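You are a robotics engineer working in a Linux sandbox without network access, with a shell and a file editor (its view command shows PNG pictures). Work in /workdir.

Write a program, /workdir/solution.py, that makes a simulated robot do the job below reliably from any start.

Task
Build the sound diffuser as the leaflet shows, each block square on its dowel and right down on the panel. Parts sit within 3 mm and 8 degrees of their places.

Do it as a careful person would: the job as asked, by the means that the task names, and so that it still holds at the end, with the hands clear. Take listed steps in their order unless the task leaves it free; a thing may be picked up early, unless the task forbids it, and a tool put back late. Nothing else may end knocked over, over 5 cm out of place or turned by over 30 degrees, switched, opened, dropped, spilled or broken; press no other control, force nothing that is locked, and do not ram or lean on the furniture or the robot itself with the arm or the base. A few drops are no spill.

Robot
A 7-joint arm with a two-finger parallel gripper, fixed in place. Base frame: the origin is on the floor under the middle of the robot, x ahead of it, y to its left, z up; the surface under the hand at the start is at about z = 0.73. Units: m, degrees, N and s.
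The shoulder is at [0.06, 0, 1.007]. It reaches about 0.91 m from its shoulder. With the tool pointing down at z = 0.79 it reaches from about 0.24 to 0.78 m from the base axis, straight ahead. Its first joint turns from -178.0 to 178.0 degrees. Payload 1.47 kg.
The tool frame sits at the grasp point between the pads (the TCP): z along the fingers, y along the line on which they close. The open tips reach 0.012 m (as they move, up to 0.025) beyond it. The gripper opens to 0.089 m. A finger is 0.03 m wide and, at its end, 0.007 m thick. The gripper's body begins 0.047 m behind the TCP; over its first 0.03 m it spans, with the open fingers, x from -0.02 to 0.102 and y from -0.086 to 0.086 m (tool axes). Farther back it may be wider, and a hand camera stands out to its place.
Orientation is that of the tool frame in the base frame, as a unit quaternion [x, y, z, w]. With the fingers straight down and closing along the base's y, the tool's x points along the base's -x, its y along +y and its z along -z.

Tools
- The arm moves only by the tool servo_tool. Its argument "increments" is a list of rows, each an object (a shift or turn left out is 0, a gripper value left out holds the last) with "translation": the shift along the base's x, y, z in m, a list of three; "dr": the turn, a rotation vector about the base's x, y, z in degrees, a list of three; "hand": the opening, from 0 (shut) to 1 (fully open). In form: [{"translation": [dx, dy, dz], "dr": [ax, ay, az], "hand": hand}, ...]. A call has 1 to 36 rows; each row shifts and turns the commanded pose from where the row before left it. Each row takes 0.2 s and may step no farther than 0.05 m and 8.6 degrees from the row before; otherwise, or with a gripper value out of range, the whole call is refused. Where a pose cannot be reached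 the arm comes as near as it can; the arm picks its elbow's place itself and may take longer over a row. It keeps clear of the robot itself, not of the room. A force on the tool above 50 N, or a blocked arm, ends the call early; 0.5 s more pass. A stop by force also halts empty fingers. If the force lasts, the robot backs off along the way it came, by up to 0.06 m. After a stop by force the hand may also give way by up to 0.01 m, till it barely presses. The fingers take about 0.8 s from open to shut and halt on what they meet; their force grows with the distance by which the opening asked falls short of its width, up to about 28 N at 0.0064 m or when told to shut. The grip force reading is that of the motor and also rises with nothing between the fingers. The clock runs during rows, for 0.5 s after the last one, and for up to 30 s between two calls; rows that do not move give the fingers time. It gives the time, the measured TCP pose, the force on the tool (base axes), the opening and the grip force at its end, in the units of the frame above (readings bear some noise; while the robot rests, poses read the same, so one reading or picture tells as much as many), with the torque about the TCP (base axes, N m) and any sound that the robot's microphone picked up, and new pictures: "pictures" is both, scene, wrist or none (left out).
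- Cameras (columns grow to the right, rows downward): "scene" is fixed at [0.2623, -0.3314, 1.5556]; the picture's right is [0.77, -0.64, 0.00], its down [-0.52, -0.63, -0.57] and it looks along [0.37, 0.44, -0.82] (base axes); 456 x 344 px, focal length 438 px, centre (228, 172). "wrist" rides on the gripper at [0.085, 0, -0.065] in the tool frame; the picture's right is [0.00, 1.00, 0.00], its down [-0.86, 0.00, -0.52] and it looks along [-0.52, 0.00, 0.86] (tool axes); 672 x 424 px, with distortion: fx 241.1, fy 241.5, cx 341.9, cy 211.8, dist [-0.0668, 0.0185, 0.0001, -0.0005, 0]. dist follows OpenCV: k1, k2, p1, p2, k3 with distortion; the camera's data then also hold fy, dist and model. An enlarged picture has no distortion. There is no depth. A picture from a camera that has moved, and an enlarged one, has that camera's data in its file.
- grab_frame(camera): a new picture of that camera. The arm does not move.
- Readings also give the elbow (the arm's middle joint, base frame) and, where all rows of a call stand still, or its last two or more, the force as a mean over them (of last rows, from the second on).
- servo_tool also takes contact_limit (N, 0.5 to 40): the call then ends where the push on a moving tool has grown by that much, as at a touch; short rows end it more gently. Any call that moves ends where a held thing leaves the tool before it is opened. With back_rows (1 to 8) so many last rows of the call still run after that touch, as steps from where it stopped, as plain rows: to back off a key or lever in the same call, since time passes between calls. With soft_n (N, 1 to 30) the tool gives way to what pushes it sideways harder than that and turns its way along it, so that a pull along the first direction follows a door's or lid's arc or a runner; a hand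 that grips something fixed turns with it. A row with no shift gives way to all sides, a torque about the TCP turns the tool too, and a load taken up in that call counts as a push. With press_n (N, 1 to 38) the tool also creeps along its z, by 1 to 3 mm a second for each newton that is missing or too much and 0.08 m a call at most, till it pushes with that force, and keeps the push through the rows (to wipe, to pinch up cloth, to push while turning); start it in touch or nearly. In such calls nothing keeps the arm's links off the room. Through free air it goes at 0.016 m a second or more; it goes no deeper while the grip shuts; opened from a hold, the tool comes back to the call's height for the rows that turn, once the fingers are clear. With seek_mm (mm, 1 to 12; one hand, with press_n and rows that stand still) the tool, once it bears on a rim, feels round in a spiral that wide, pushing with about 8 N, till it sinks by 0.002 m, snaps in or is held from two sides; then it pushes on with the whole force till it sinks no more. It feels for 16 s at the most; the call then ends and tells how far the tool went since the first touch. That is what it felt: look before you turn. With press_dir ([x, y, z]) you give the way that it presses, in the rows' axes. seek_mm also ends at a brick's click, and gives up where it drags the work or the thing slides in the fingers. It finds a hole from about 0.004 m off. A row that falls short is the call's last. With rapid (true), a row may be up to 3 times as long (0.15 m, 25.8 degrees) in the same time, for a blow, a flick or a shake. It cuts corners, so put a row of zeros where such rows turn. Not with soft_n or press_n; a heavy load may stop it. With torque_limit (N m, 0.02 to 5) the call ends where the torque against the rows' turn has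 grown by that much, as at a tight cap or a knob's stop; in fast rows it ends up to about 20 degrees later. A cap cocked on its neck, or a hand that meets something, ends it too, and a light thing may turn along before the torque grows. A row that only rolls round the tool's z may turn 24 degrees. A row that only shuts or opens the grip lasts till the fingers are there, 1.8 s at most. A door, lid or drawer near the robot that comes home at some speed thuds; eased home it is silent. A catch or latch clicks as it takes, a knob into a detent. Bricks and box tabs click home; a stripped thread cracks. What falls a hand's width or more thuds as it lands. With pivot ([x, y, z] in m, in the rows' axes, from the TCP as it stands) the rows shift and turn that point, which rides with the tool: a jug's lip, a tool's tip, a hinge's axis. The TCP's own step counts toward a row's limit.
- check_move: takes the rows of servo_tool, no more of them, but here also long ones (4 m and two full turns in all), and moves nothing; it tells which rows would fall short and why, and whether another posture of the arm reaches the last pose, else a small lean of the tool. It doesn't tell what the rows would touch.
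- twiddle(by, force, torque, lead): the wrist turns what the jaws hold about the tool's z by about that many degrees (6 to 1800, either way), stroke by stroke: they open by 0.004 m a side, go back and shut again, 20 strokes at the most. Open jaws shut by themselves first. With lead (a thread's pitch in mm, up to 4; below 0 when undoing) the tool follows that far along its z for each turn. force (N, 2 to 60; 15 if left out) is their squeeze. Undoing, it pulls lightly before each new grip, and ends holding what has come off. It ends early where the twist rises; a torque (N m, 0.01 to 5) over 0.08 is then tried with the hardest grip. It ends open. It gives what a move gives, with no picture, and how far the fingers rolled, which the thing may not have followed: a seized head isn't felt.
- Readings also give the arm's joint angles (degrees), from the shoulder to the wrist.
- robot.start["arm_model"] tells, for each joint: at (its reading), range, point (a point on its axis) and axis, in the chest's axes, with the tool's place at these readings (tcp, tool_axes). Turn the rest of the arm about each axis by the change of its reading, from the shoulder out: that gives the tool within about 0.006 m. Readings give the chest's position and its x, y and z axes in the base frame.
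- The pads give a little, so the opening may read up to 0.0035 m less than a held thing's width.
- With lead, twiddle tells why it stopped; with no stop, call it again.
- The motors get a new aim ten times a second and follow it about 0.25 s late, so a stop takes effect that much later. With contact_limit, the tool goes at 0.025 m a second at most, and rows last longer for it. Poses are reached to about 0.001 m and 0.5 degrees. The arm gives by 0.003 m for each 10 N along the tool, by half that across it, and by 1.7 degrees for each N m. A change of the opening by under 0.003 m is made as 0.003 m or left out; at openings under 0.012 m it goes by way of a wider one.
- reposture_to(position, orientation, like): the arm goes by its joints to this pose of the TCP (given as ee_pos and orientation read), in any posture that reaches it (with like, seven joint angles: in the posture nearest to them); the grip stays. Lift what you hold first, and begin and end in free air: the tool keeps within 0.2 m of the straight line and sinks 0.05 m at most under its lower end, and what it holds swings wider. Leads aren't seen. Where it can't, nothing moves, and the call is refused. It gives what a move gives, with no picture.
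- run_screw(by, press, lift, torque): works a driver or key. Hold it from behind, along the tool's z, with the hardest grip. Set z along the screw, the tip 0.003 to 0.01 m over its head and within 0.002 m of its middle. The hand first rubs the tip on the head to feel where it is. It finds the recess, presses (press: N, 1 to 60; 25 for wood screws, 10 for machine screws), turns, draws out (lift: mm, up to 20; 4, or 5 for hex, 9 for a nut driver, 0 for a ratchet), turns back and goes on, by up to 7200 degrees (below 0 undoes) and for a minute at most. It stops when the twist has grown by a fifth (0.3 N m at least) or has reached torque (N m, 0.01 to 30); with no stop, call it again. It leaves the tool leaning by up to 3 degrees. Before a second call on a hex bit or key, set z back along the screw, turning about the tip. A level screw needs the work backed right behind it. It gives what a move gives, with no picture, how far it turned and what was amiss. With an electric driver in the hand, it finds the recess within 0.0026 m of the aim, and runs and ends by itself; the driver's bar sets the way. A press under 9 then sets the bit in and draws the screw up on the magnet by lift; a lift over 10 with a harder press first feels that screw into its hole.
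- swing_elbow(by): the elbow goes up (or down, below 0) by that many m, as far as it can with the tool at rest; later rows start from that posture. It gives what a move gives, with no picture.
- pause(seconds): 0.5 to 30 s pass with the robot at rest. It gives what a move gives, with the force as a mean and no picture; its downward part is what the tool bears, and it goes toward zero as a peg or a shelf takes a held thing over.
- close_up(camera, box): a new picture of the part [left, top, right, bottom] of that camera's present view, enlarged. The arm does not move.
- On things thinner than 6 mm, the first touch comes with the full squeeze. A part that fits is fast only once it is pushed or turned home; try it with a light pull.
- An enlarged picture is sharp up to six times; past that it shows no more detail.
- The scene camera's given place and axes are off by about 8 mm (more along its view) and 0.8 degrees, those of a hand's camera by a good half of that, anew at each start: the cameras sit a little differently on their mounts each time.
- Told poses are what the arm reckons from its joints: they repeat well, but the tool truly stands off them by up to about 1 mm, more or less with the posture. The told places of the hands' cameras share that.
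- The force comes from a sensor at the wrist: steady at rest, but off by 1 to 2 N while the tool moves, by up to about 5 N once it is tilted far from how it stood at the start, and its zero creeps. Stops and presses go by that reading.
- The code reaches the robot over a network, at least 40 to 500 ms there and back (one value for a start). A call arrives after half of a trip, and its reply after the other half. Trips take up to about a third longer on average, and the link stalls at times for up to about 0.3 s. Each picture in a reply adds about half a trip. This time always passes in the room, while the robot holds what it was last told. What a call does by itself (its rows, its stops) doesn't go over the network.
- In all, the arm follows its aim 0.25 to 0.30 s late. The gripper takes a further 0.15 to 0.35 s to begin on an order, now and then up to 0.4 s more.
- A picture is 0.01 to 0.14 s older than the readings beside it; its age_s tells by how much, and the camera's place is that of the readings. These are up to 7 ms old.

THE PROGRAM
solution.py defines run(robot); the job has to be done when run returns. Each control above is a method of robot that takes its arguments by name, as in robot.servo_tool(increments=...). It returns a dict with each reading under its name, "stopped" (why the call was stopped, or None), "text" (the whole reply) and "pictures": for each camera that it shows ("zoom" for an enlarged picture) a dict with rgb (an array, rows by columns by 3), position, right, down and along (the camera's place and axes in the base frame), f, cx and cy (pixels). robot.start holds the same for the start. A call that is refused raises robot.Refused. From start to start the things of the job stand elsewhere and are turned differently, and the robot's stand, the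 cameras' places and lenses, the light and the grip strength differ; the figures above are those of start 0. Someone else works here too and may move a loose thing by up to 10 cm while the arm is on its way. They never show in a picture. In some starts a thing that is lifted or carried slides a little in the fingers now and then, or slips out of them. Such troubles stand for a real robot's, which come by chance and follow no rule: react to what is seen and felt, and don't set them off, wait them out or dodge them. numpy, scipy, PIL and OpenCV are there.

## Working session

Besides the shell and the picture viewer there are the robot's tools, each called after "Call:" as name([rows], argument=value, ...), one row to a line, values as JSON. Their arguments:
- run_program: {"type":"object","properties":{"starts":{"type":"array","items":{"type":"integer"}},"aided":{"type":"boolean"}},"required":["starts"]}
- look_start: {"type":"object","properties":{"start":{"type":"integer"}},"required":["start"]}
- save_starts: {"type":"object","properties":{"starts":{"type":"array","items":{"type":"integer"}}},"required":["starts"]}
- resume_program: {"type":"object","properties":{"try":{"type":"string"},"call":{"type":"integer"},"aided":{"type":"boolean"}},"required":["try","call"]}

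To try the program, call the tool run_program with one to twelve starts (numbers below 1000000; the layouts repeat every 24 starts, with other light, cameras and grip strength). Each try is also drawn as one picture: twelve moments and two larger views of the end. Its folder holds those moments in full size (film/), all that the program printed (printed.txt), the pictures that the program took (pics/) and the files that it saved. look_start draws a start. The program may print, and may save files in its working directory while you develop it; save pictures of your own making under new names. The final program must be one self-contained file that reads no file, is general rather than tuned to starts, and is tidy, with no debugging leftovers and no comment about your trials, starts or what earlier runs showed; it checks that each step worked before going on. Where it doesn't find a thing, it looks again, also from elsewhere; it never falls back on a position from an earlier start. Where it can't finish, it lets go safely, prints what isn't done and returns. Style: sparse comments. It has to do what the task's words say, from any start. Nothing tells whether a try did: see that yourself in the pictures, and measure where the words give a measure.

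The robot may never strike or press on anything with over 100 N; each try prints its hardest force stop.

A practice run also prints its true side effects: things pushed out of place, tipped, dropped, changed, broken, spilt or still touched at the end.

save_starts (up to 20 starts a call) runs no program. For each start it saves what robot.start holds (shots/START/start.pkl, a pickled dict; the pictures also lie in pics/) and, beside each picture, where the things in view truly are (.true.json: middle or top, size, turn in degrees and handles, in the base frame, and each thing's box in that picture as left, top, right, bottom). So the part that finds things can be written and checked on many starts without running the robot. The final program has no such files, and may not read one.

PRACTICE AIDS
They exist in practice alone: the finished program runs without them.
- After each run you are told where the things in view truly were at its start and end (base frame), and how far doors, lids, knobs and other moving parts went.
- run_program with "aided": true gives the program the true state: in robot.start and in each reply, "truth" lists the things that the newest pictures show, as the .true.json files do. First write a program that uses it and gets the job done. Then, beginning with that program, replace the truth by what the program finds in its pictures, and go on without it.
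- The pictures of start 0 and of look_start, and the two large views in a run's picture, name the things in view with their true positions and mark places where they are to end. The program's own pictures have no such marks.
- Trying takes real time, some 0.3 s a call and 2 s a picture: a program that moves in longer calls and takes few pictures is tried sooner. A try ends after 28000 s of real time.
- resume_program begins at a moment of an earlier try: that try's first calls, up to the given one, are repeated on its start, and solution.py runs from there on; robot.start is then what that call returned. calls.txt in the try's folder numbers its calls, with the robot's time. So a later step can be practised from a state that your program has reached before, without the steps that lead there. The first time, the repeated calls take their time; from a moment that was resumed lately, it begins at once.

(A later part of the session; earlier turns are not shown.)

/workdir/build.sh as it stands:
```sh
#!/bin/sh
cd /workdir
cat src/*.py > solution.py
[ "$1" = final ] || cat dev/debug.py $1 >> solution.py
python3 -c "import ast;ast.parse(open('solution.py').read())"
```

```bash
cd /workdir && sed -n 1,345p src/f_job.py
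```

```text
# ---------------------------------------------------------------- grips

Grip = collections.namedtuple('Grip', 'T width cost')
RELEASE = 0.046
LEANS = (-37, 61)  # as far as the hand can lean over the table, with the camera below or above
BLOCKED = 40  # the cost of what cannot be done
PAD = np.array(list(itertools.product(np.linspace(-0.013, 0.013, 5), [0], np.linspace(-0.018, -0.002, 4))))


def top_grips(box):
    """Tool poses that take a standing block by its upper end, with their costs."""
    top = box.at + UP * box.size[2] / 2
    for quarter, lean, depth in itertools.product(range(0, 360, 90), range(4, 29, 4), (0.026, 0.021, 0.0165, 0.013)):
        yaw = wrap(yaw_of(box.T) + quarter)
        R, a = tool_axes(yaw, lean), lean * DEG
        tip = top + turn('z', yaw) @ (depth * np.tan(a) / 2, 0, 0.015 * np.sin(a) - depth)
        yield pose(R, tip - tip_reach(SIDE) * R[:, 2]), lean / 12 + 0.02 / depth + 100 * max(0, 0.017 - depth)


def any_grips(box):
    """Tool poses that take a block by two opposite faces, however it lies, with their costs."""
    for k, sign, lean in itertools.product(range(3), (1, -1), (-35, -30, -20, -10, 0, 10, 20, 30, 40, 50, 55, 60)):
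        y = sign * box.T[:3, k]
        if abs(y[2]) > 0.75 or box.size[k] > 0.07:
            continue
        z = unit(y * y[2] - UP)
        R = np.c_[np.cross(y, z), y, z] @ turn('y', lean)
        for a, b in itertools.product(np.linspace(-1, 1, 5), repeat=2):
            offset = box.T[:3, :3] @ (np.insert([a, b], k, 0) * (box.size / 2 - 0.004))
            tip = pose(R, box.at + offset + 0.008 * R[:, 2])
            overlap = (box.distance(apply(tip, PAD)) < 0).mean()
            if overlap > 0.4 and offset[2] > -0.005:
                cost = abs(lean - 5) / 25 + 4 * (1 - overlap) + 30 * np.linalg.norm(offset)
                yield tip @ pose(t=-UP * tip_reach(box.size[k])), cost


def in_hand(box, T):
    """The block in the tool frame, once the pads have squared it up, and its thickness between them."""
    hold = inv(T) @ box.T
    k = np.abs(hold[1, :3]).argmax()
    R = aligning(hold[:3, k], np.array([0, np.sign(hold[1, k]), 0])) @ hold[:3, :3]
    return box.moved(pose(R, hold[:3, 3] * (1, 0, 1))), box.size[k]


def approach(T):
    """The place from which the fingers slide down along the faces that they are to grip."""
    return shifted(T, 0.03 * unit(UP - T[:3, 1] * T[2, 1]))


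def cramp(poses, width, boxes, margin):
    """A cost for how near the gripper comes to the boxes."""
    room = min(clearance(apply(T, gripper_skin(round(width, 3))), boxes) for T in poses)
    return 1000 * max(0, margin - room) + BLOCKED * (room < 0.0005)


def cheapest(options, price):
    """The best of (pose, cost) options, where price adds a part that is slow to work out."""
    best = None, np.inf
    for T, cost in sorted(options, key=lambda option: option[1]):
        if cost >= best[1]:
            break
        best = min(best, (T, cost + price(T, best[1] - cost)), key=lambda option: option[1])
    return best


# ---------------------------------------------------------------- the workplace

class Bench:
    """What stands where."""

    def __init__(self, panel):
        self.panel, self.plan = panel, None
        self.loose, self.placed = [], []
        self.tray = shifted(panel, -UP * BOARD[2])
        self.ground = [Box(shifted(self.tray, -UP * TRAY[2] / 2), TRAY),
                       span((-0.5, 0.5), (-0.6, 0.6), (-0.1, -TRAY[2]), self.tray)]
        leaflet = span((0, 0.04), (-0.3, 0.3), (0, 0.4), self.tray @ pose(turn('y', 30), (0.15, 0, -TRAY[2])))
        self.walls = [leaflet] + [span((-0.6, 0.6), (side * 0.48, side * 0.7), (-0.1, 0.8), self.tray) for side in (-1, 1)]
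        self.spots = []  # free places on the table

    @property
    def floor(self):
        return self.tray[2, 3]

    def seat(self, cell):
        name = self.plan[cell]
        return block(name, self.panel @ pose(t=dowel_foot(cell) + UP * HEIGHT[name] / 2))

    def things(self, but=None):
        built = [self.seat(cell) for cell in self.placed if cell != but]
        return [box for box in self.loose if box is not but] + built + [board(self.panel)]

    def obstacles(self, but=None):
        dowels = [Box(self.panel @ pose(t=dowel_foot(cell) + UP * DOWEL / 2), (0.008, 0.008, DOWEL))
                  for cell in CELLS if cell not in self.placed]
        return self.things(but) + dowels + self.ground

    def missing(self):
        names = [box.name for box in self.things()]
        return [name for name in reversed(HEIGHT) for _ in range(4 - names.count(name))]

    def stands(self, box):
        return box.T[2, 2] > 0.997 and -TRAY[2] - 0.003 < box.at[2] - box.size[2] / 2 - self.floor < 0.003

    def covers_panel(self, box):
        x, y, z = apply(inv(self.panel), skin([box])).T
        return ((np.abs(x) < BOARD[0] / 2 - 0.004) & (np.abs(y) < BOARD[1] / 2 - 0.004) & (z > -0.004)).any()

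    def cell_of(self, box):
        """The free cell in which a block sits as it should, if any."""
        for cell in CELLS:
            off = inv(self.seat(cell).T) @ box.T
            square = off[2, 2] > 0.997 and abs(wrap(yaw_of(off), 90)) < 2.5
            if self.plan[cell] == box.name and cell not in self.placed and square and np.linalg.norm(off[:3, 3]) < 0.003:
                return cell
        return None

    def resting_poses(self, name, fallen):
        """Poses of a block that stands on the tray or the table, or else of one that lies there or on the panel."""
        grid = np.array(list(itertools.product(np.arange(-0.28, 0.16, 0.008), np.arange(-0.46, 0.46, 0.008), [0])))
        grid[:, 2] = np.where((np.abs(grid[:, :2]) < TRAY[:2] / 2).all(1), 0, -TRAY[2])
        feet = apply(self.tray, grid)
        beside = board(self.panel).distance(feet + UP * 0.01) > 0.01
        sets = [(feet[beside], LYING if fallen else STANDING)]
        if fallen:
            sets += [(feet[~beside] + UP * (BOARD[2] + z), R) for z in np.arange(0, 0.09, 0.012) for R in (STANDING, LYING)]
        parts = []
        for points, turns in sets:
            poses = np.tile(np.eye(4), (len(points), len(turns), 1, 1))
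            poses[..., :3, :3] = turns
            poses[..., :3, 3] = points[:, None] + UP * (HEIGHT[name] if turns is STANDING else SIDE) / 2
            parts.append(poses.reshape(-1, 4, 4))
        return np.concatenate(parts)

    def find(self, views, name, ruled_out):
        """The likeliest place of one more block of a colour, or None."""
        evidence = Evidence(views, name, self.things())
        options = []
        for fallen in (False, True):
            poses = self.resting_poses(name, fallen)
            for box in ruled_out:
                poses = poses[box.distance(poses[:, :3, 3]) > 0]
            T, merit = evidence.search(poses, FREE if fallen else FLAT)
            if merit > 0.25:
                seen, agree = support(views, block(name, T), self.things(), [name])
                if seen > 0.25 and agree > 0.55:
                    options.append((merit - 0.2 * fallen, block(name, T)))
                    if merit > 0.7:
                        break
        return max(options, key=lambda option: option[0])[1] if options else None

    def find_missing(self, views, ruled_out):
        """Adds the blocks that the views show besides the known ones, and returns them."""
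        known = len(self.loose)
        for name in reversed(HEIGHT):
            while name in self.missing():
                box = self.find(views, name, [box for box in ruled_out if box.name == name])
                if not box:
                    break
                self.loose.append(box)
        return self.loose[known:]

    def heights_around(self, cell, reach):
        return [HEIGHT[self.plan[other]] for other in self.placed if 0 < np.hypot(*np.subtract(other, cell)) <= reach]

    def sits(self, views, cell):
        """Whether a built block is there and square. Neighbours keep it square, and taller ones put it in the shade."""
        box, others, beside = self.seat(cell), self.things(but=cell), self.heights_around(cell, 1)
        seen, agree = support(views, box, others, ALIKE[box.name])
        if seen > 0.4 and agree < 0.4 and max(beside, default=0) <= box.size[2]:
            return False
        fit = fit_block(views, box, spread((1, 1, 0.01), (0.01, 0.01, 6)), others)
        return bool(beside) or fit.share < 0.6 or abs(wrap(yaw_of(fit.box.T) - yaw_of(box.T))) < 3

    def is_gone(self, views, box):
        seen, agree = support(views, box, self.things(but=box), ALIKE[box.name])
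        return seen > 0.4 and agree < 0.7

    def remeasure(self, views, box):
        """Measures a loose block by its edges. Returns whether they fit."""
        sigma = spread((3, 3, 0.01), (0.01, 0.01, 8)) if self.stands(box) else spread(1.5, 3)
        fit = fit_block(views, box, sigma, self.things(but=box), slack=0.004)
        if fit.share > 0.55:
            box.T = fit.box.T
        return fit.share > 0.55

    def note_spots(self, views):
        around = np.array(list(itertools.product(np.linspace(-0.045, 0.045, 7), np.linspace(-0.045, 0.045, 7), [0])))
        self.spots = []
        for y in np.arange(-0.3, 0.31, 0.075):
            spot = apply(self.tray, (-0.205, y, -TRAY[2]))
            bare = np.zeros(len(around), bool)
            for view in views:
                table = np.float32(has_colour(view, ['table', 'teal']) & ~view.hidden)
                bare |= sample(table, view.project(spot + around)[None])[0] > 0.5
            if bare.mean() > 0.9:
                self.spots.append(spot)


# ---------------------------------------------------------------- the job

OVERVIEW = pose(tool_axes(0, 10), (0.6, 0.08, 1.03))
WHOLE = (0, 0, 672, 424)
PROBES = [turn('z', a) @ (r, 0, 0) for r, angles in ((0, (0, 0)), (0.0011, (180, 0, 90, 270)), (0.0022, range(0, 360, 60)))
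          for a in angles]
SLIDES = [pose(turn('y', pitch), (x, 0, z)) for x, z, pitch in
          itertools.product((0, -0.004, 0.004), (0, 0.004, 0.008, -0.004), (0, -6, 6, -12, 12, -20, 20))]
SIGHTS = [(0.35, 0, 10, 0), (0.27, 50, 10, 0), (0.33, 0, 10, 0.7), (0.25, 0, 0, 0), (0.27, -50, 10, 0),
          (0.33, 0, 10, -0.7), (0.27, 0, 22, 0), (0.2, 0, 10, 0)]  # of the panel: distance, yaw, lean, place in the picture
HOLE = 0.15  # the least contrast of a hole


class Job:
    def __init__(self, robot):
        self.arm = Arm(robot)
        self.correction = np.eye(4)
        self.white = self.bench = None
        self.held = None  # a block, with its pose in the tool frame
        self.inspected = []  # loose blocks that have had a close look
        self.tried = []  # tool poses used since the last block was seated

    # ------------------------------------------------------------ moving

    def check_grip(self, stopped):
        if self.held and (self.arm.width < 0.018 or 'left the tool' in (stopped or '')):
            self.held = None
            del self.tried[-1:]
            raise Setback('a block slipped out of the fingers')
        return stopped

    def feel(self, target, **options):
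        """Moves to a pose, and tells whether something stopped the arm."""
        return self.check_grip(self.arm.move(target, **options))

    def go(self, target, **options):
        if self.feel(target, **options):
            raise Setback('the arm was stopped on its way')

    def rise(self, z, step=0.02):
        if z > self.arm.aim[2, 3]:
            self.go(shifted(self.arm.aim, UP * (z - self.arm.aim[2, 3])), step=step)

    def travel(self, target, width=None):
        """Goes to the target pose or to above it, over everything that may stand in the way."""
        points = np.concatenate([gripper_skin(round(w, 2)) for w in (self.arm.width, width) if w is not None])
        if self.held:
            points = np.r_[points, skin([self.held])]
        start, boxes = self.arm.aim, self.bench.obstacles()
        z = 0.0
        for part in np.linspace(0, 1, 2 + int(apart(start, target, 20, 10))):
            T = between(start, target, part)
            hanging = apply(T, points) - UP * T[2, 3]
            z = max(z, self.bench.floor + max(HEIGHT.values()) + 0.01 - hanging[:, 2].min())
            while z < 1.05 and clearance(hanging + UP * z, boxes) < 0.012:
                z += 0.005
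        self.rise(z)
        self.go(shifted(target, UP * max(0, z - target[2, 3])), width=width)

    def unwind(self):
        if self.arm.wound_up():
            self.rise(self.bench.floor + 0.18)
            self.arm.reposture(OVERVIEW)

    # ------------------------------------------------------------ looking

    def look(self, box=WHOLE):
        view = View(self.arm.picture(box), self.correction)
        if self.white is None:
            self.white = white_of(view)
        view.kinds = classify(shades(view.rgb, self.white))
        view.hand = [part.moved(self.arm.T @ part.T) for part in gripper(self.arm.width)]
        view.hidden = paint(view, view.hand, 0.003)
        return view

    def look_at(self, points):
        """An enlarged view of these points."""
        size = np.array(WHOLE[2:])
        q = apply(inv(self.arm.T @ self.arm.mount @ self.correction), points)
        uv = q[:, :2] / np.maximum(q[:, 2:], 0.01) * self.arm.focal + self.arm.centre
        half = np.clip(((uv.max(0) - uv.min(0)) / size).max() / 2, 1 / 12, 0.5) * size
        middle = np.clip((uv.max(0) + uv.min(0)) / 2, half, size - half)
        return self.look(np.r_[middle - half, middle + half].round().astype(int).tolist())

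    def viewpoint(self, target, distance, yaw=0, lean=5, aim=(0, -0.25)):
        """A free tool pose within reach that has the target at this place in the picture."""
        options = []
        for other in range(lean - 30, 50, 5):
            R = tool_axes(yaw, other)
            T = pose(R, target - apply(pose(R) @ self.arm.mount, unit(np.r_[aim, 1]) * distance))
            options.append((abs(other - lean) + 10 * strain(T), T))
        T = min(options, key=lambda option: option[0])[1]
        for part in np.linspace(0, 1, 30):
            free = between(T, OVERVIEW, part)
            if not self.bench or clearance(apply(free, gripper_skin(OPENING)), self.bench.obstacles() + self.bench.walls) > 0.02:
                break
        return free

    def find_panel(self, z):
        for shift in ((0, 0, 0), (0, 0.15, 0), (0, -0.15, 0), (0.05, 0, 0.05)):
            self.go(shifted(OVERVIEW, shift))
            panel, match = find_panel(self.look(), z)
            if match > 0.35:
                return panel
        raise Setback('the panel was not found')

    def calibrate(self):
        """Finds the panel and the camera's true place on the hand from several views of the panel."""
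        self.arm.reposture(OVERVIEW)
        self.correction = np.eye(4)
        panel = first = self.find_panel(TABLE_Z + TRAY[2] + BOARD[2])
        sightings = []
        for distance, yaw, lean, side in SIGHTS:
            self.go(self.viewpoint(panel[:3, 3], distance, yaw, lean, (side, -0.25)), width=OPENING)
            view = self.look_at(board(panel).corners(0.025))
            T, info, share = sight_panel(view, panel)
            if share > 0.6:
                sightings.append((view.told, inv(view.T) @ T, info))
                self.correction, panel = calibrate(sightings, first, 10)
        misses = [np.linalg.norm((told @ self.correction @ T - panel)[:3, 3]) for told, T, _ in sightings]
        if len(misses) < len(SIGHTS) - 2 or max(misses) > 0.005:
            raise Setback('the views of the panel do not agree')
        first[2, 3] = self.touch(panel)
        self.correction, panel = calibrate(sightings, first, 0.2)
        return level(*panel[:3, 3], yaw_of(panel))

    def touch(self, panel):
        """The height of the panel's face, felt beside the dowels."""
        T = panel @ pose(tool_axes(0, 0), (-0.085, 0, tip_reach(SIDE)))
        self.go(shifted(T, UP * 0.12), width=SIDE)
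        self.go(shifted(T, UP * 0.035), step=0.02, contact_limit=5)
        if not self.feel(shifted(T, -UP * 0.012), step=0.002, contact_limit=3) or self.arm.T[2, 3] > T[2, 3] + 0.009:
            raise Setback('the panel could not be felt')
        z = self.arm.T[2, 3] - tip_reach(SIDE)
        self.rise(z + 0.15)
        return z

    def read_leaflet(self):
        for shift in ((0, -0.06, 0.24), (0, 0.02, 0.26), (0.02, -0.14, 0.22), (-0.03, 0.1, 0.3)):
            self.go(pose(tool_axes(0, 35), self.bench.panel[:3, 3] + shift))
            for box in ((160, 0, 540, 240), WHOLE):
                plan = read_plan(self.look(box), self.white)
                if plan:
                    return plan
        raise Setback('the plan on the leaflet could not be read')
```

```bash
cd /workdir && sed -n 346,660p src/f_job.py; cat dev/debug.py; cat dev/w.sh dev/v.sh
```

```text
    def measure_panel(self, view):
        """The panel as this view shows it, or None where its edges don't fit."""
        bench = self.bench
        in_front = view.hand + bench.things()[:-1] + ([self.carried()] if self.held else [])
        T, _, share = fit_panel(view, bench.panel, spread((3, 3, 1), (0.1, 0.1, 2)), in_front)
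        if share < 0.5:
            return None
        bench.panel = level(*T[:2, 3], bench.panel[2, 3], yaw_of(T))
        return T

    def view_panel(self):
        """A close view of the panel, which is sought anew if it has been moved."""
        bench = self.bench
        for _ in range(3):
            self.travel(self.viewpoint(bench.panel[:3, 3], 0.32, lean=15), OPENING)
            view = self.look_at(board(bench.panel).corners(0.04))
            if self.measure_panel(view) is not None:
                return view
            bench.panel = self.find_panel(bench.panel[2, 3])
        raise Setback('the panel cannot be made out')

    def inspect(self, box):
        """Looks at a loose block from four sides to learn how it lies. Returns whether it is there."""
        bench, views = self.bench, []
        for lean, aim in ((27, (0.45, -0.5)), (0, (0.4, -0.15)), (0, (-0.4, -0.15)), (27, (-0.45, -0.5))):
            self.travel(self.viewpoint(box.at, 0.24, lean=lean, aim=aim), OPENING)
            views.append(self.look_at(box.corners(0.03)))
        others = bench.things(but=box)
        fitted, share, _ = fit_freely(views, box, others)
        if share < 0.35 or support(views, fitted, others, ALIKE[box.name])[1] < 0.75:
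            bench.loose.remove(box)
            return False
        ways = [fitted, fitted.moved(fitted.T @ pose(turn('x', 180)))]
        contrasts = [hole_contrast(views, way, others) for way in ways]
        odds = [(0 if contrast is None else contrast - HOLE) + 0.01 * way.T[:3, 2] @ box.T[:3, 2]
                for way, contrast in zip(ways, contrasts)]
        box.T = ways[int(np.argmax(odds))].T
        if bench.stands(box):
            box.T = level(*box.at, yaw_of(box.T))
        self.inspected.append(box)
        cell = bench.cell_of(box)
        if cell:
            bench.loose.remove(box)
            bench.placed.append(cell)
        return True

    def survey(self):
        """Brings the bench up to date: checks the known blocks, and seeks the others from more and more places."""
        bench = self.bench
        self.unwind()
        views = [self.view_panel()]
        bench.placed = [cell for cell in bench.placed if bench.sits(views, cell)]
        untouched, ruled_out = not (bench.loose or bench.placed), []
        for stands in (((0.22, 5), (0, 5), (-0.22, 5)), ((-0.3, -10), (-0.1, 30), (0.1, -10), (0.3, 30))):
            for side, lean in stands:
                self.travel(self.viewpoint(apply(bench.tray, (0, side, BOARD[2])), 0.32, lean=lean), OPENING)
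                views.append(self.look())
            bench.note_spots(views)
            for box in list(bench.loose):
                before = box.T
                if bench.is_gone(views, box) or not bench.remeasure(views, box) or apart(before, box.T, 4, 8) > 1:
                    bench.loose.remove(box)
            for _ in range(3):
                found = bench.find_missing(views, ruled_out)
                for box in found:
                    plain = untouched and bench.stands(box) and bench.remeasure(views, box)
                    if not plain and not self.inspect(box):
                        ruled_out.append(box)
                if not bench.missing():
                    return
                if not found:
                    break

    # ------------------------------------------------------------ choosing

    def effort(self, T):
        """A cost for a tool pose that is awkward to reach, or has been tried already."""
        yaw = abs(wrap(yaw_of(T @ pose(turn('z', 90))) + 90))
        again = sum(apart(T, other, 8, 10) < 1 for other in self.tried)
        return yaw / 45 + max(0, yaw - 120) + max(strain(T), strain(shifted(T, UP * 0.09))) + 3 * again

    def seat_pose(self, held, cell):
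        """The tool pose that seats a held block, and its cost."""
        boxes = self.bench.obstacles() + self.bench.walls
        poses = [self.bench.seat(cell).T @ pose(turn('z', quarter)) @ inv(held.T) for quarter in range(0, 360, 90)]
        return cheapest([(T, self.effort(T)) for T in poses], lambda T, _: 3 * cramp([T], RELEASE, boxes, 0.003))

    def rest_pose(self, held, start):
        """The tool pose that sets a held block on the table, upright or at least ready to be stood up, and its cost."""
        bench, options = self.bench, []
        boxes = bench.obstacles() + bench.walls
        spots = [spot for spot in bench.spots if clearance(spot[None] + UP * 0.015, bench.loose, 0.1) > 0.08]
        for face in np.r_[held.T[:3, :3].T, -held.T[:3, :3].T]:
            lean = np.arctan2(-face[0], face[2]) / DEG
            if abs(face[1]) < 0.5 and LEANS[0] < lean < LEANS[1]:
                for spot, yaw in itertools.product(spots, range(-90, 91, 45)):
                    R = tool_axes(yaw, lean)
                    box = held.moved(pose(R) @ held.T)
                    T = pose(R, spot - box.at * (1, 1, 0) - UP * box.corners()[:, 2].min())
                    cost = 12 * (1 - box.T[2, 2]) + 4 * abs(box.T[0, 2]) + 3 * abs(spot[1]) + apart(start, T, 400, 60)
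                    options.append((T, cost + self.effort(T) / 2))
        width = np.abs(held.T[1, :3]) @ held.size
        return cheapest(options, lambda T, _: max(cramp([T], w, boxes, 0.004) for w in (width, width + 0.016)))

    def choose_grip(self, box, cell):
        """The best grip for seating a block in a cell or, with no cell, for setting it aside."""
        boxes, widths = self.bench.obstacles(but=box) + self.bench.walls, {}

        def price(T, limit):
            held, thickness = in_hand(box, T)
            cost = cramp([T], thickness, boxes, 0.004)
            if cost < limit:
                way = [T, approach(T), shifted(approach(T), UP * 0.03)]
                tight, widths[T.tobytes()] = min((max(cost, cramp(way, thickness + more, boxes + [box], 0.004)) - 30 * more,
                                                  thickness + more) for more in (0.012, 0.022))
                cost = tight + 0.66
            return cost if cost > limit else cost + (self.seat_pose(held, cell) if cell else self.rest_pose(held, T))[1]

        T, cost = cheapest([(T, cost + self.effort(T)) for T, cost in (top_grips if cell else any_grips)(box)], price)
        return Grip(T, None if T is None else widths[T.tobytes()], cost)

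    def choose_move(self):
        """The block to take next, its cell or None if it has to be set aside first, and the grip."""
        bench = self.bench
        cell = min((c for c in CELLS if c not in bench.placed), key=lambda c: HEIGHT[bench.plan[c]])
        in_way = [box for box in bench.loose if bench.covers_panel(box)]
        wanted = in_way or [box for box in bench.loose if box.name == bench.plan[cell]]
        if not wanted:
            raise Setback(f'no {bench.plan[cell]} block was found')
        wanted.sort(key=lambda box: -np.linalg.norm(box.at[:2]))
        gaps = {box: clearance(skin([box]), wanted, 0.1) for box in bench.loose if box not in wanted}
        moves = [(box, cell) for box in wanted if bench.stands(box) and not in_way] + [(box, None) for box in wanted]
        for box, goal in moves + [(box, None) for box in sorted(gaps, key=gaps.get) if gaps[box] < 0.08]:
            grip = self.choose_grip(box, goal)
            if grip.cost < BLOCKED:
                return box, goal, grip
        raise Setback(f'there is no room to grip the {wanted[0].name} block')

    # ------------------------------------------------------------ handling

    def carried(self):
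        return self.held.moved(self.arm.T @ self.held.T)

    def pick(self, box, cell, grip):
        """Takes a block after a last look from right above it."""
        bench = self.bench
        self.travel(shifted(grip.T, UP * max(0.06, bench.floor + 0.125 - grip.T[2, 3])), grip.width)
        view, before = self.look(), box.T
        if bench.is_gone([view], box) or not (bench.remeasure([view], box) or box in self.inspected):
            bench.loose.remove(box)
            raise Setback(f'the {box.name} block is not where it was')
        T = box.T @ inv(before) @ grip.T
        self.travel(approach(T), grip.width)
        bench.loose.remove(box)
        self.tried.append(T)
        self.go(approach(T), step=0.01, contact_limit=6)
        self.go(T, step=0.01, contact_limit=6)
        self.arm.jaws(0)
        self.held, thickness = in_hand(box, self.arm.T)
        if abs(self.arm.width - thickness) > 0.0035 or not (self.measure_hold(SLIDES[:1]) or box in self.inspected):
            self.held = None
            self.arm.jaws(max(grip.width, self.arm.width + 0.012))
            raise Setback(f'the fingers did not get a good hold of the {box.name} block')

    def measure_hold(self, slides=SLIDES):
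        """Looks at the block in the fingers, which may have slid along the pads. Returns whether it was made out."""
        guess, others = self.carried(), self.bench.things()
        pinched = np.abs(self.held.T[1, :3]) > 0.7
        sigma = spread(np.where(pinched, 0.7, 2), np.where(pinched, 2, 0.3))
        views = [self.look_at(guess.corners(0.015))]
        fit = fit_block(views, guess, sigma, others, slack=0.002)
        pads = self.arm.T @ pose(t=(0, 0, tip_reach(SIDE) - 0.008))
        for slide in slides if fit.share < 0.9 else ():
            other = fit_block(views, guess.moved(pads @ slide @ inv(pads) @ guess.T), sigma, others, slack=0.004)
            if other.score > fit.score + 6:
                fit = other
            if fit.share > 0.97:
                break
        if fit.share > 0.55:
            self.held = self.held.moved(inv(self.arm.T) @ fit.box.T)
        return fit.share > 0.55

    def aim_at(self, cell):
        """Measures the held block and the panel from where the hand is. Returns the tool pose that seats the block."""
        if not self.measure_hold():
            raise Setback('the block in the fingers cannot be made out')
        seen = self.measure_panel(self.look())
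        if seen is None:
            raise Setback('the panel is not where it was')
        T, cost = self.seat_pose(self.held, cell)
        if cost > BLOCKED:
            raise Setback('the block has slid too far in the fingers')
        return seen @ inv(self.bench.panel) @ T

    def insert(self, seat, between_blocks):
        """Lowers the held block to the tool pose that seats it. Returns whether it got there."""
        if between_blocks and self.feel(shifted(seat, UP * (DOWEL + 0.003)), step=0.004, contact_limit=4):
            return False
        self.feel(seat, step=0.001, contact_limit=3)
        for _ in range(3):
            before = self.arm.T[2, 3]
            self.check_grip(self.arm.press())
            if self.arm.T[2, 3] > before - 0.002 or self.arm.T[2, 3] < seat[2, 3] + 0.001:
                break
        return self.arm.T[2, 3] < seat[2, 3] + 0.003

    def place(self, cell):
        bench, name = self.bench, self.held.name
        around = bench.heights_around(cell, 1.5)
        hover = max(around + [DOWEL]) + 0.008
        self.travel(shifted(self.seat_pose(self.held, cell)[0], UP * (hover + 0.012)))
        self.go(shifted(self.aim_at(cell), UP * hover), step=0.015, contact_limit=5)
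        for offset in PROBES:
            self.arm.settle()
            seat = shifted(self.aim_at(cell), offset)
            self.go(shifted(seat, UP * (hover - 0.003)))
            if self.insert(seat, bool(around)):
                break
            self.rise(seat[2, 3] + hover + 0.002, step=0.01)
        else:
            raise Setback(f'the {name} block does not go on its dowel')
        self.held = None
        bench.placed.append(cell)
        self.arm.jaws(RELEASE)
        self.rise(self.arm.aim[2, 3] + 0.045, step=0.01)
        if not bench.sits([self.look_at(bench.seat(cell).corners(0.02))], cell):
            bench.placed.remove(cell)
            raise Setback(f'the {name} block does not sit as it should')
        self.tried.clear()

    def let_go(self):
        """Lowers the held block till it bears on something, and leaves it there."""
        drop = self.carried().corners()[:, 2].min() - self.bench.floor + TRAY[2] + 0.015
        self.feel(shifted(self.arm.aim, -UP * drop), step=0.002, contact_limit=3)
        box, self.held = self.carried(), None
        self.arm.jaws(self.arm.width + 0.016)
        self.bench.loose.append(box)
        self.rise(self.arm.aim[2, 3] + 0.08)
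        return box

    def set_aside(self):
        """Puts the held block on a free part of the table, and looks how it came to rest."""
        for _ in range(3):
            T = self.rest_pose(self.held, self.arm.T)[0]
            if T is None:
                raise Setback('there is no room to set a block down')
            if np.linalg.norm((T - self.arm.T)[:2, 3]) > 0.004 or apart(T, self.arm.T, np.inf, 3) > 1:
                self.travel(T)
                self.measure_hold()
        self.tried.append(T)
        self.go(shifted(T, UP * 0.02), step=0.015, contact_limit=5)
        box = self.let_go()
        self.unwind()
        if not self.inspect(box):
            raise Setback(f'the {box.name} block is not where it was put')

    # ------------------------------------------------------------ the whole

    def next_move(self):
        self.unwind()
        box, cell, grip = self.choose_move()
        self.pick(box, cell, grip)
        if cell:
            self.place(cell)
        else:
            self.set_aside()

    def work(self):
        """Takes stock, then builds on till the diffuser is whole."""
        self.rise(TABLE_Z + 0.2)
        self.bench = bench = self.bench or Bench(self.calibrate())
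        bench.plan = bench.plan or self.read_leaflet()
        if self.held:
            self.measure_hold()
            self.set_aside()
        self.survey()
        while len(bench.placed) < len(CELLS):
            if len(self.tried) > 30:
                raise Setback('the next block cannot be brought into a good grip')
            self.next_move()
            if len(bench.placed) == len(CELLS):
                self.survey()

    def withdraw(self):
        if self.held:
            self.let_go()
        self.rise(TABLE_Z + 0.25)
        self.go(OVERVIEW)


def run(robot):
    job = Job(robot)
    setbacks = collections.Counter()  # by the number of blocks built
    trouble = None
    while max(setbacks.values(), default=0) < 10:
        try:
            job.work()
            trouble = None
            break
        except (Setback, robot.Refused) as setback:
            trouble = setback
            setbacks[len(job.bench.placed) if job.bench else 0] += 1
    try:
        job.withdraw()
    except (Setback, robot.Refused) as setback:
        print(f'Not done: the hand is not clear, as {setback}.')
    if trouble:
        left = len(CELLS) - (len(job.bench.placed) if job.bench else 0)
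        print(f'Not done: {left} of the {len(CELLS)} blocks are not on their dowels, as {trouble}.')
    else:
        print('Done: all blocks sit on their dowels.')


# ---- dev-only logging
import sys as _sys, pickle as _pickle, time as _time, traceback as _tb
np.set_printoptions(suppress=True, linewidth=220, precision=2)
_LOG = []
_J = [None]
def _mm(x): return np.r_[x[:3] * 1e3, x[3:] / DEG]
def _wrap(cls, name, after=None, before=None):
    f = getattr(cls, name) if cls else globals()[name]
    def g(*a, **k):
        b = before(*a, **k) if before else None
        r = f(*a, **k)
        if after: after(r, b, *a, **k)
        return r
    g.__dict__ = f.__dict__
    if cls: setattr(cls, name, g)
    else: globals()[name] = g
class _Robot:
    def __init__(s, r): s.r = r; s.start = r.start; s.Refused = r.Refused; s.n = 0; s.truth = r.start.get('truth')
    def __getattr__(s, name):
        def f(**k):
            s.n += 1
            r = getattr(s.r, name)(**k)
            if name == 'close_up': s.truth = r.get('truth')
            return r
        return f
def _amove(r, b, s, *t, **k):
    e = _mm(np.r_[s.T[:3, 3] - t[-1][:3, 3], Rotation.from_matrix(s.T[:3, :3] @ t[-1][:3, :3].T).as_rotvec()])
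    j = s.reply
    print(f'  [{s.robot.n}] t{j["time"]} move', (t[-1][:3, 3] * 1e3).round(1), 'err', e, 'J', [round(x) for x in j['joint angles']], 'F', j['force'], 'w', j['width'], r or '', 'CL' if 'contact_limit' in k else '')
_wrap(Arm, 'move', _amove)
_wrap(Arm, 'press', lambda r, b, s: print(f'  [{s.robot.n}] press', _mm(untwist(s.T @ inv(b)))[3:], (s.T - b)[:3, 3] * 1e3, s.reply['force'], r or ''), lambda s: s.T)
_wrap(Job, 'insert', lambda r, b, s, seat, *a: print('    INSERT', r, (s.arm.T - seat)[:3, 3] * 1e3))
_wrap(Arm, 'jaws', lambda r, b, s, w: print(f'  [{s.robot.n}] jaws', w, s.width, s.reply['gripper_force'], s.reply['force']))
def _apic(r, b, s, *a):
    j = _J[0]; fr = _sys._getframe(2); tag = []; B = j.bench
    while fr and len(tag) < 2:
        if fr.f_code.co_name not in ('g', 'look', 'look_at'): tag.append(fr.f_code.co_name)
        fr = fr.f_back
    p = dict(r); p.pop('truth', None); p['rgb'] = cv2.imencode('.png', r['rgb'], [cv2.IMWRITE_PNG_COMPRESSION, 1])[1]
    bx = lambda b: (b.name, b.T.copy())
    _LOG.append(dict(n=s.robot.n, tag=tag[0], up=tag[1], pic=p, T=s.T, width=s.width, X=j.correction, white=j.white, panel=B and B.panel, tray=B and B.tray, truth=s.robot.truth, mount=s.mount,
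                     loose=B and [bx(b) for b in B.loose], placed=B and list(B.placed), plan=B and B.plan, held=j.held and bx(j.held), subject=_SUB[0] and bx(_SUB[0])))
    print(f'  [{s.robot.n}] picture #{len(_LOG) - 1}', tag[0])
_SUB = [None]
_wrap(Arm, 'picture', _apic)
_wrap(Arm, 'reposture', lambda r, b, s, T: print(f'  [{s.robot.n}] reposture', s.reply['joint angles']))
def _bs(b): return f'{b.name} {(b.at * 1e3).round(1)} axis {b.T[:3, 2].round(2)} yaw {wrap(yaw_of(b.T), 90):.1f}'
def _true(b):
    t = [t for t in _J[0].arm.robot.truth or [] if t['name'].startswith(b.name)]
    if not t: return ''
    t = min(t, key=lambda t: np.linalg.norm(b.at - t['centre']))
    return f"| true off {((b.at - t['centre']) * 1e3).round(1)} tilt {t.get('tilt')} yaw {wrap(t['yaw'], 90)}"
_FITS = []
_wrap(None, 'fit_block', lambda r, b, *a, **k: _FITS.append(r))
def _ahold(r, b, s, *a, **k):
    if s.held: print('    hold change', _mm(untwist(inv(b) @ s.held.T)), 'ok', r, 'share', round(_FITS[0][1], 2), round(max(f[1] for f in _FITS), 2), len(_FITS))
_wrap(Job, 'measure_hold', _ahold, lambda s, *a, **k: _FITS.clear() or s.held.T)
_wrap(None, 'fit_panel', lambda r, b, v, prior, *a, **k: print('    panel change', _mm(untwist(inv(prior) @ r[0])), 'share', round(r[2], 2)))
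_wrap(Job, 'calibrate', lambda r, b, s: print('CAL', _mm(untwist(s.correction)), _mm(untwist(r))))
def _agrip(g, b, s, box, cell):
    print('    grip', _bs(box), 'for', cell, 'cost', round(g.cost, 2), 'cpu', round(_time.process_time() - b, 1), *(() if g.T is None else ('yaw', round(wrap(yaw_of(g.T @ pose(turn('z', 90))) + 90)), 'lean', round(np.arctan2(g.T[2, 0], -g.T[2, 2]) / DEG), 'roll', round(np.arcsin(g.T[2, 1]) / DEG), 'w', round(g.width, 3))))
_wrap(Job, 'choose_grip', _agrip, lambda *a: _time.process_time())
_wrap(Job, 'survey', lambda r, b, s: print('SURVEYED loose', len(s.bench.loose), 'placed', len(s.bench.placed), 'missing', s.bench.missing(), 'spots', len(s.bench.spots)), lambda s: print('SURVEY'))
_wrap(Bench, 'find', lambda r, b, s, v, name, *a: (not r or s.placed) and print('    find', name, r and _bs(r), r and _true(r)))
_wrap(Bench, 'is_gone', lambda r, b, s, v, box: r and print('    gone', _bs(box), _true(box)))
_wrap(Bench, 'remeasure', lambda r, b, s, v, box: (not r or len(v) == 1 or np.linalg.norm(box.at - b[:3, 3]) > .003) and print('    remeasure', _bs(box), _mm(untwist(inv(b) @ box.T)), round(_FITS[-1][1], 2), _true(box)), lambda s, v, box: box.T)
_wrap(Bench, 'sits', lambda r, b, s, v, c: (not r or _J[0].held is None and _LOG[-1]['tag'] == 'place') and print('    sits', c, r, _mm(untwist(inv(s.seat(c).T) @ _FITS[-1][0].T)), round(_FITS[-1][1], 2), np.round(support(v, s.seat(c), s.things(but=c), ALIKE[s.plan[c]] + ['brown']), 2), _true(s.seat(c))))
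_wrap(None, 'fit_freely', lambda r, b, v, box, o: print('    freely', _bs(r[0]), 'share', round(r[1], 2), np.round(support(v, r[0], o, ALIKE[box.name]), 2)))
_wrap(None, 'hole_contrast', lambda r, b, v, box, o: print('    hole', -box.T[:3, 2].round(2), r))
_wrap(Job, 'inspect', lambda r, b, s, box: print('INSPECTED', r, _bs(box), _true(box)), lambda s, box: _SUB.__setitem__(0, box))
_wrap(Job, 'pick', None, lambda s, box, *a: _SUB.__setitem__(0, box))
_wrap(Job, 'set_aside', None, lambda s: print('ASIDE', s.held.name))
_wrap(Job, 'place', lambda r, b, s, c: print('PLACED', c, s.bench.plan[c], 'cpu', round(_time.process_time(), 1)), lambda s, c: print('PLACE', c))
_wrap(Job, '__init__', lambda r, b, s, robot: _J.__setitem__(0, s))
_si = Setback.__init__
def _sinit(s, *a): print('SETBACK', *a); _si(s, *a)
Setback.__init__ = _sinit
_run = run
def run(robot):
    _sys.stdout = open('out.txt', 'w')
    try:
        _run(_Robot(robot))
    except Exception:
        _tb.print_exc(file=_sys.stdout); print('Not: crash')
    finally:
        _pickle.dump(_LOG, open('log.pkl', 'wb')); _sys.stdout.close(); _sys.stdout = _sys.__stdout__
        print(*[f'{n}x {l}' for l, n in collections.Counter(l for l in open('out.txt') if l.startswith(('SETBACK', 'Not', 'Done', 'INSPECTED F', '    INSERT F'))).items()][:9], sep='')
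_wrap(Job, 'touch', lambda r, b, s, p: print('TOUCH', r * 1e3, 'vision', p[2, 3] * 1e3))
#!/bin/sh
# very short view of a run's log
grep "SETBACK\|DROPPED\|INSPECTED\|ASIDE\|for None\|INSERT False\|ok False\|    hole\|freely\|    gone\|find .* None\|missing \['\|Error\|sits .* False\|Traceback\|reposture" /workdir/runs/$1*/out.txt | grep -v "hole.*None" | sed -E 's/ +/ /g; s/-0\. /0 /g; s/ true off//; s/hole \[[^]]*\] (.{4}).*/hole \1/; s/freely.*share/share/; s/reposture.*/reposture/' | cut -c1-${W:-140} | awk '/^ (hole|share)/{printf "%s",$0;next}{print}'
#!/bin/sh
# short view of a run's log
grep -v "\] t[0-9.]* move .* w [0-9.]*  \(CL\)\?$\|jaws\|press \|panel change\|sits .* True\|INSERT True" /workdir/runs/$1*/out.txt | sed -E 's/ +/ /g; s/^ \[[0-9]+\] picture (#[0-9]+) .*/\1/; s/J \[[^]]*\]//; s/-0\. /0 /g' | cut -c1-${W:-170} | awk '/^#/{printf "%s ",$0;next}{print}'
```

```bash
cd /workdir && ./build.sh && nproc
```

```text
2
```

Call:
run_program(starts=[31,10,13,15], aided=true)

```text
start 31: the program ran to its end; ended at 653 s after 403 calls; force stops 0; side effects: none; picture: runs/021_start31/film.png
truly, at the start (base frame, m): diffuser back panel middle [0.614, 0.12, 0.757], turned -88.0 degrees; teal wood block middle [0.702, -0.117, 0.771], turned -100.0 degrees; brown wood block middle [0.7, -0.042, 0.781], turned -93.0 degrees; orange wood block middle [0.625, -0.195, 0.761], turned -86.0 degrees; brown wood block middle [0.62, -0.045, 0.781], turned -79.0 degrees; brown wood block middle [0.689, 0.288, 0.781], turned -97.0 degrees; cream wood block middle [0.545, -0.197, 0.751], turned -90.0 degrees; teal wood block middle [0.622, -0.12, 0.771], turned -83.0 degrees; orange wood block middle [0.555, -0.029, 0.761], turned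 175.0 degrees; orange wood block middle [0.529, 0.283, 0.761], turned -94.0 degrees; teal wood block middle [0.687, 0.363, 0.771], turned -87.0 degrees; brown wood block middle [0.609, 0.285, 0.781], turned -80.0 degrees; cream wood block middle [0.542, -0.122, 0.751], turned -98.0 degrees; cream wood block middle [0.604, 0.435, 0.751], turned -91.0 degrees; orange wood block middle [0.527, 0.357, 0.761], turned -84.0 degrees; cream wood block middle [0.524, 0.432, 0.751], turned -77.0 degrees
truly, at the end (base frame, m): diffuser back panel middle [0.615, 0.12, 0.757], turned -88.0 degrees; teal wood block middle [0.647, 0.101, 0.793], turned -88.0 degrees; brown wood block middle [0.688, 0.063, 0.803], turned -88.0 degrees; orange wood block middle [0.687, 0.103, 0.783], turned -88.0 degrees; brown wood block middle [0.608, 0.1, 0.803], turned -88.0 degrees; brown wood block middle [0.686, 0.142, 0.803], turned -88.0 degrees; cream wood block middle [0.566, 0.178, 0.773], turned -88.0 degrees; teal wood block middle [0.57, 0.06, 0.793], turned -88.0 degrees; orange wood block middle [0.567, 0.138, 0.783], turned -178.0 degrees; orange wood block middle [0.605, 0.179, 0.783], turned -88.0 degrees; teal wood block middle [0.684, 0.182, 0.793], turned -88.0 degrees; brown wood block middle [0.645, 0.181, 0.803], turned -88.0 degrees; cream wood block middle [0.568, 0.099, 0.773], turned -88.0 degrees; cream wood block middle [0.646, 0.141, 0.773], turned -88.0 degrees; orange wood block middle [0.649, 0.062, 0.783], turned -88.0 degrees; cream wood block middle [0.609, 0.061, 0.773], turned -88.0 degrees
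1x Done: all blocks sit on their dowels.

start 10: the program ran to its end; ended at 730 s after 407 calls; force stops 0; side effects: none; picture: runs/021_start10/film.png
truly, at the start (base frame, m): diffuser back panel middle [0.666, 0.075, 0.757], turned -87.0 degrees; teal wood block middle [0.756, -0.161, 0.771], turned -99.0 degrees; brown wood block middle [0.753, -0.086, 0.781], turned -92.0 degrees; orange wood block middle [0.68, -0.239, 0.761], turned -85.0 degrees; brown wood block middle [0.673, -0.089, 0.781], turned -78.0 degrees; brown wood block middle [0.738, 0.244, 0.781], turned -96.0 degrees; cream wood block middle [0.6, -0.243, 0.751], turned -89.0 degrees; teal wood block middle [0.676, -0.164, 0.771], turned -82.0 degrees; orange wood block middle [0.593, -0.093, 0.761], turned -75.0 degrees; orange wood block middle [0.582, 0.229, 0.761], turned 107.0 degrees; teal wood block middle [0.735, 0.319, 0.771], turned -86.0 degrees; brown wood block middle [0.659, 0.24, 0.781], turned -79.0 degrees; cream wood block middle [0.596, -0.168, 0.751], turned -97.0 degrees; cream wood block middle [0.652, 0.39, 0.751], turned -90.0 degrees; orange wood block middle [0.575, 0.312, 0.761], turned -83.0 degrees; cream wood block middle [0.572, 0.387, 0.751], turned -76.0 degrees
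truly, at the end (base frame, m): diffuser back panel middle [0.667, 0.076, 0.757], turned -87.0 degrees; teal wood block middle [0.699, 0.057, 0.793], turned -88.0 degrees; brown wood block middle [0.741, 0.019, 0.803], turned -87.0 degrees; orange wood block middle [0.739, 0.059, 0.783], turned -87.0 degrees; brown wood block middle [0.66, 0.056, 0.803], turned -87.0 degrees; brown wood block middle [0.737, 0.099, 0.803], turned -87.0 degrees; cream wood block middle [0.617, 0.132, 0.773], turned -87.0 degrees; teal wood block middle [0.622, 0.015, 0.793], turned -88.0 degrees; orange wood block middle [0.619, 0.093, 0.783], turned -87.0 degrees; orange wood block middle [0.656, 0.134, 0.783], turned 92.0 degrees; teal wood block middle [0.735, 0.138, 0.793], turned -88.0 degrees; brown wood block middle [0.696, 0.136, 0.803], turned -88.0 degrees; cream wood block middle [0.62, 0.053, 0.773], turned -88.0 degrees; cream wood block middle [0.698, 0.096, 0.773], turned -88.0 degrees; orange wood block middle [0.701, 0.018, 0.783], turned -87.0 degrees; cream wood block middle [0.661, 0.016, 0.773], turned -88.0 degrees
1x     INSERT False [ 0.38 -0.35 24.16]
1x Done: all blocks sit on their dowels.

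start 13: the program ran to its end; ended at 670 s after 412 calls; force stops 0; side effects: none; picture: runs/021_start13/film.png
truly, at the start (base frame, m): diffuser back panel middle [0.61, -0.022, 0.757], turned -90.0 degrees; teal wood block middle [0.69, -0.262, 0.771], turned -102.0 degrees; brown wood block middle [0.69, -0.187, 0.781], turned -95.0 degrees; orange wood block middle [0.61, -0.337, 0.761], turned -88.0 degrees; brown wood block middle [0.61, -0.187, 0.781], turned -81.0 degrees; brown wood block middle [0.69, 0.143, 0.781], turned -99.0 degrees; cream wood block middle [0.53, -0.337, 0.751], turned -92.0 degrees; teal wood block middle [0.61, -0.262, 0.771], turned -85.0 degrees; orange wood block middle [0.53, -0.187, 0.761], turned -78.0 degrees; orange wood block middle [0.53, 0.122, 0.761], turned -151.0 degrees; teal wood block middle [0.69, 0.218, 0.771], turned -89.0 degrees; brown wood block middle [0.61, 0.143, 0.781], turned -82.0 degrees; cream wood block middle [0.53, -0.262, 0.751], turned -100.0 degrees; cream wood block middle [0.61, 0.293, 0.751], turned -93.0 degrees; orange wood block middle [0.53, 0.218, 0.761], turned -86.0 degrees; cream wood block middle [0.53, 0.293, 0.751], turned -79.0 degrees
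truly, at the end (base frame, m): diffuser back panel middle [0.611, -0.022, 0.757], turned -90.0 degrees; teal wood block middle [0.682, 0.037, 0.793], turned -90.0 degrees; brown wood block middle [0.682, -0.002, 0.803], turned -90.0 degrees; orange wood block middle [0.682, -0.041, 0.783], turned -90.0 degrees; brown wood block middle [0.643, 0.037, 0.803], turned -90.0 degrees; brown wood block middle [0.682, -0.081, 0.803], turned -90.0 degrees; cream wood block middle [0.603, -0.08, 0.773], turned -90.0 degrees; teal wood block middle [0.603, -0.002, 0.793], turned -90.0 degrees; orange wood block middle [0.603, 0.037, 0.783], turned -90.0 degrees; orange wood block middle [0.564, -0.002, 0.783], turned 180.0 degrees; teal wood block middle [0.642, -0.042, 0.793], turned -90.0 degrees; brown wood block middle [0.603, -0.041, 0.803], turned -90.0 degrees; cream wood block middle [0.564, -0.041, 0.773], turned -90.0 degrees; cream wood block middle [0.642, -0.002, 0.773], turned -90.0 degrees; orange wood block middle [0.643, -0.081, 0.783], turned -90.0 degrees; cream wood block middle [0.563, 0.038, 0.773], turned -90.0 degrees
1x     INSERT False [ 1.04 -0.76 64.79]
1x Done: all blocks sit on their dowels.

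start 15: the program ran to its end; ended at 914 s after 452 calls; force stops 0; side effects: none; picture: runs/021_start15/film.png
truly, at the start (base frame, m): diffuser back panel middle [0.669, 0.134, 0.757], turned -89.0 degrees; teal wood block middle [0.752, -0.106, 0.771], turned -101.0 degrees; brown wood block middle [0.751, -0.031, 0.781], turned -94.0 degrees; orange wood block middle [0.672, -0.181, 0.761], turned -87.0 degrees; brown wood block middle [0.671, -0.031, 0.781], turned -80.0 degrees; brown wood block middle [0.748, 0.299, 0.781], turned -98.0 degrees; cream wood block middle [0.592, -0.182, 0.751], turned -91.0 degrees; teal wood block middle [0.672, -0.106, 0.771], turned -84.0 degrees; orange wood block middle [0.591, -0.032, 0.761], turned -77.0 degrees; orange wood block middle [0.588, 0.298, 0.761], turned -95.0 degrees; teal wood block middle [0.747, 0.374, 0.771], turned -88.0 degrees; brown wood block middle [0.668, 0.299, 0.781], turned -81.0 degrees; cream wood block middle [0.592, -0.107, 0.751], turned -99.0 degrees; cream wood block middle [0.666, 0.449, 0.751], turned -92.0 degrees; orange wood block middle [0.587, 0.373, 0.761], turned -85.0 degrees; cream wood block middle [0.539, 0.442, 0.751], turned 65.0 degrees
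truly, at the end (base frame, m): diffuser back panel middle [0.67, 0.134, 0.757], turned -89.0 degrees; teal wood block middle [0.662, 0.153, 0.793], turned -89.0 degrees; brown wood block middle [0.742, 0.075, 0.803], turned -90.0 degrees; orange wood block middle [0.741, 0.114, 0.783], turned -90.0 degrees; brown wood block middle [0.662, 0.114, 0.803], turned -89.0 degrees; brown wood block middle [0.741, 0.155, 0.803], turned -89.0 degrees; cream wood block middle [0.621, 0.192, 0.773], turned -90.0 degrees; teal wood block middle [0.623, 0.075, 0.793], turned -89.0 degrees; orange wood block middle [0.623, 0.153, 0.783], turned -90.0 degrees; orange wood block middle [0.662, 0.193, 0.783], turned -90.0 degrees; teal wood block middle [0.741, 0.194, 0.793], turned -89.0 degrees; brown wood block middle [0.701, 0.193, 0.803], turned -89.0 degrees; cream wood block middle [0.623, 0.113, 0.773], turned -90.0 degrees; cream wood block middle [0.702, 0.154, 0.773], turned -90.0 degrees; orange wood block middle [0.702, 0.075, 0.783], turned -90.0 degrees; cream wood block middle [0.662, 0.075, 0.773], turned 90.0 degrees
1x SETBACK the fingers did not get a good hold of the cream block
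1x SETBACK the fingers did not get a good hold of the brown block
1x Done: all blocks sit on their dowels.
```

```bash
cd /workdir; for s in 31 10 13 15; do echo == $s; dev/w.sh 021_start$s; done; grep -n -B14 -A3 "SETBACK" runs/021_start15/out.txt | sed -E 's/ +/ /g; s/J \[[^]]*\]//' | cut -c1-200
```

```text
== 31
 [1] reposture
== 10
 [1] reposture
 INSERT False [ 0.38 -0.35 24.16]
== 13
 [1] reposture
 INSERT False [ 1.04 -0.76 64.79]
== 15
 [1] reposture
SETBACK the fingers did not get a good hold of the cream block
 share 0.77 [1.02 0.96] hole 0.01INSPECTED True cream [ 614.9 -174.4 752.1] axis [0. 0. 1.] yaw -20.4 | [-0.1 -1.4 1.1] tilt 0 yaw -20.0
 hold change [0. 0. 0. 0. 0. 0.] ok False share 0.44 0.44 2
SETBACK the fingers did not get a good hold of the brown block
 share 0.58 [1.01 0.97] hole 0.04INSPECTED True brown [748. 298.2 782.2] axis [ 0. 0 1.] yaw -9.8 | [ 0. -0.8 1.2] tilt 0 yaw -9.0
 hold change [0. 0. 0. 0. 0. 0.] ok False share 0.47 0.47 2
138- [97] t208.6 move [619.2 192.1 839.9] err [-1.9 -0.8 -4.5 0. 0. 0. ]  F [-0.4, 0.2, -0.1] w 0.0461 
139- [98] picture #34 place
140- sits (3, 0) True [-0.44 -0.32 0. -0. 0. -0.04] 1.0 [1.01 1. ] | true off [ 0.6 -0.8 0.7] tilt 0 yaw 0.0
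141-PLACED (3, 0) cream cpu 21.7
142- grip cream [ 590.8 -109.5 751.7] axis [0. 0. 1.] yaw -9.6 for (3, 2) cost 1.82 cpu 0.2 yaw -10 lean 4 roll 0 w 0.06
143- [99] t211.3 move [617.3 191.3 857.8] err [-0.1 -0.1 -0.05 0. 0. 0. ]  F [-0.4, 0.1, 0.0] w 0.0461 
144- [100] t214.2 move [ 589.7 -109.3 864.2] err [-0.17 -0.39 -0.16 0.02 0.32 -0.06]  F [0.2, 0.1, -0.3] w 0.06 
145- [101] picture #35 pick
146- remeasure cream [ 591.8 -108.5 751.7] axis [0. 0. 1.] yaw -9.2 [ 1.11 -0.84 0. 0. 0. 0.4 ] 0.98 | true off [-0.2 -1.5 0.7] tilt 0 yaw -9.0
147- [102] t216.5 move [ 590.7 -108.4 855.8] err [-0.18 -0.24 -0.09 0.11 0.31 0.12]  F [-0.4, 0.0, 0.0] w 0.06 
148- [103] t219.9 move [ 590.7 -108.4 802.8] err [-0.08 -0.24 0.63 0.11 0.31 0.12]  F [-0.3, 0.2, 0.2] w 0.06 CL
149- [104] t222.5 move [ 590.7 -108.4 772.8] err [0.22 0.06 0.53 0.11 0.31 0.12]  F [-0.2, 0.1, -0.2] w 0.06 CL
150- [105] jaws 0 0.0 22.9 [-0.4, 0.3, -0.1]
151- [106] jaws 0.06 0.06 0.1 [-0.3, 0.2, -0.2]
152:SETBACK the fingers did not get a good hold of the cream block
153- [107] t229.9 move [ 590.7 -108.4 930. ] err [-0.28 -0.34 0.9 0. 0.32 -0. ]  F [-0.5, 0.1, -0.2] w 0.06 
154-SURVEY
155- [108] t232.6 move [614.3 131.6 995. ] err [-0.03 0.34 1.19 -0.13 -0.06 0.1 ]  F [-0.4, 0.3, -0.2] w 0.0887 
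--
469- sits (3, 3) True [ 0.3 0.54 -0. 0. 0. 0.2 ] 0.96 [0.93 1. ] | true off [-0.1 -2.3 0.7] tilt 0 yaw 1.0
470-PLACED (3, 3) teal cpu 44.3
471- grip brown [748.1 298.5 781.7] axis [ 0. -0. 1.] yaw -7.3 for (0, 1) cost 3.1 cpu 0.2 yaw -7 lean 20 roll 0 w 0.06
472- [329] t668.9 move [621.7 74.3 867.7] err [ 0. 0.1 -0.1 -0. 0. 0. ]  F [-0.1, 0.3, 0.3] w 0.0461 
473- [330] t671.6 move [742.9 299.2 895.5] err [-0.58 -0.18 0.83 -0.07 -0.2 -0.26]  F [0.2, 0.0, 0.4] w 0.06 
474- [331] picture #107 pick
475- remeasure brown [747.6 298.6 781.7] axis [ 0. -0. 1.] yaw -9.1 [-0.49 0.02 -0. -0. 0. -1.78] 0.99 | true off [-0.4 -1.4 0.7] tilt 0 yaw -8.0
476- [332] t673.9 move [742.4 299.4 865.5] err [-0.12 -0.12 -0.27 -0.05 -0.34 0.01]  F [0.2, 0.3, 0.3] w 0.06 
477- [333] t675.4 move [742.4 299.4 865.5] err [-0.32 -0.22 -0.57 -0.05 -0.23 0. ]  F [0.2, 0.4, 0.3] w 0.06 CL
478- [334] t677.9 move [742.4 299.4 835.5] err [-0.82 -0.12 -0.67 -0.05 -0.23 0. ]  F [0.1, 0.2, 0.7] w 0.06 CL
479- [335] jaws 0 0.0381 28.2 [0.2, 0.1, 1.0]
480- [336] picture #108 measure_hold
481- hold change [0. 0. 0. 0. 0. 0.] ok False share 0.44 0.44 2
482- [337] jaws 0.06 0.06 0.0 [0.2, -0.1, 0.8]
483:SETBACK the fingers did not get a good hold of the brown block
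484- [338] t684.9 move [742.4 299.4 930. ] err [ 0.08 -0.22 0.1 -0.05 -0.34 0.01]  F [-0.1, 0.0, 0.2] w 0.06 
485-SURVEY
486- [339] t687.5 move [614.5 131.5 995. ] err [-0.56 -1.05 -0.51 0.01 0.18 -0.11]  F [-0.1, 0.2, 0.4] w 0.0887 
```

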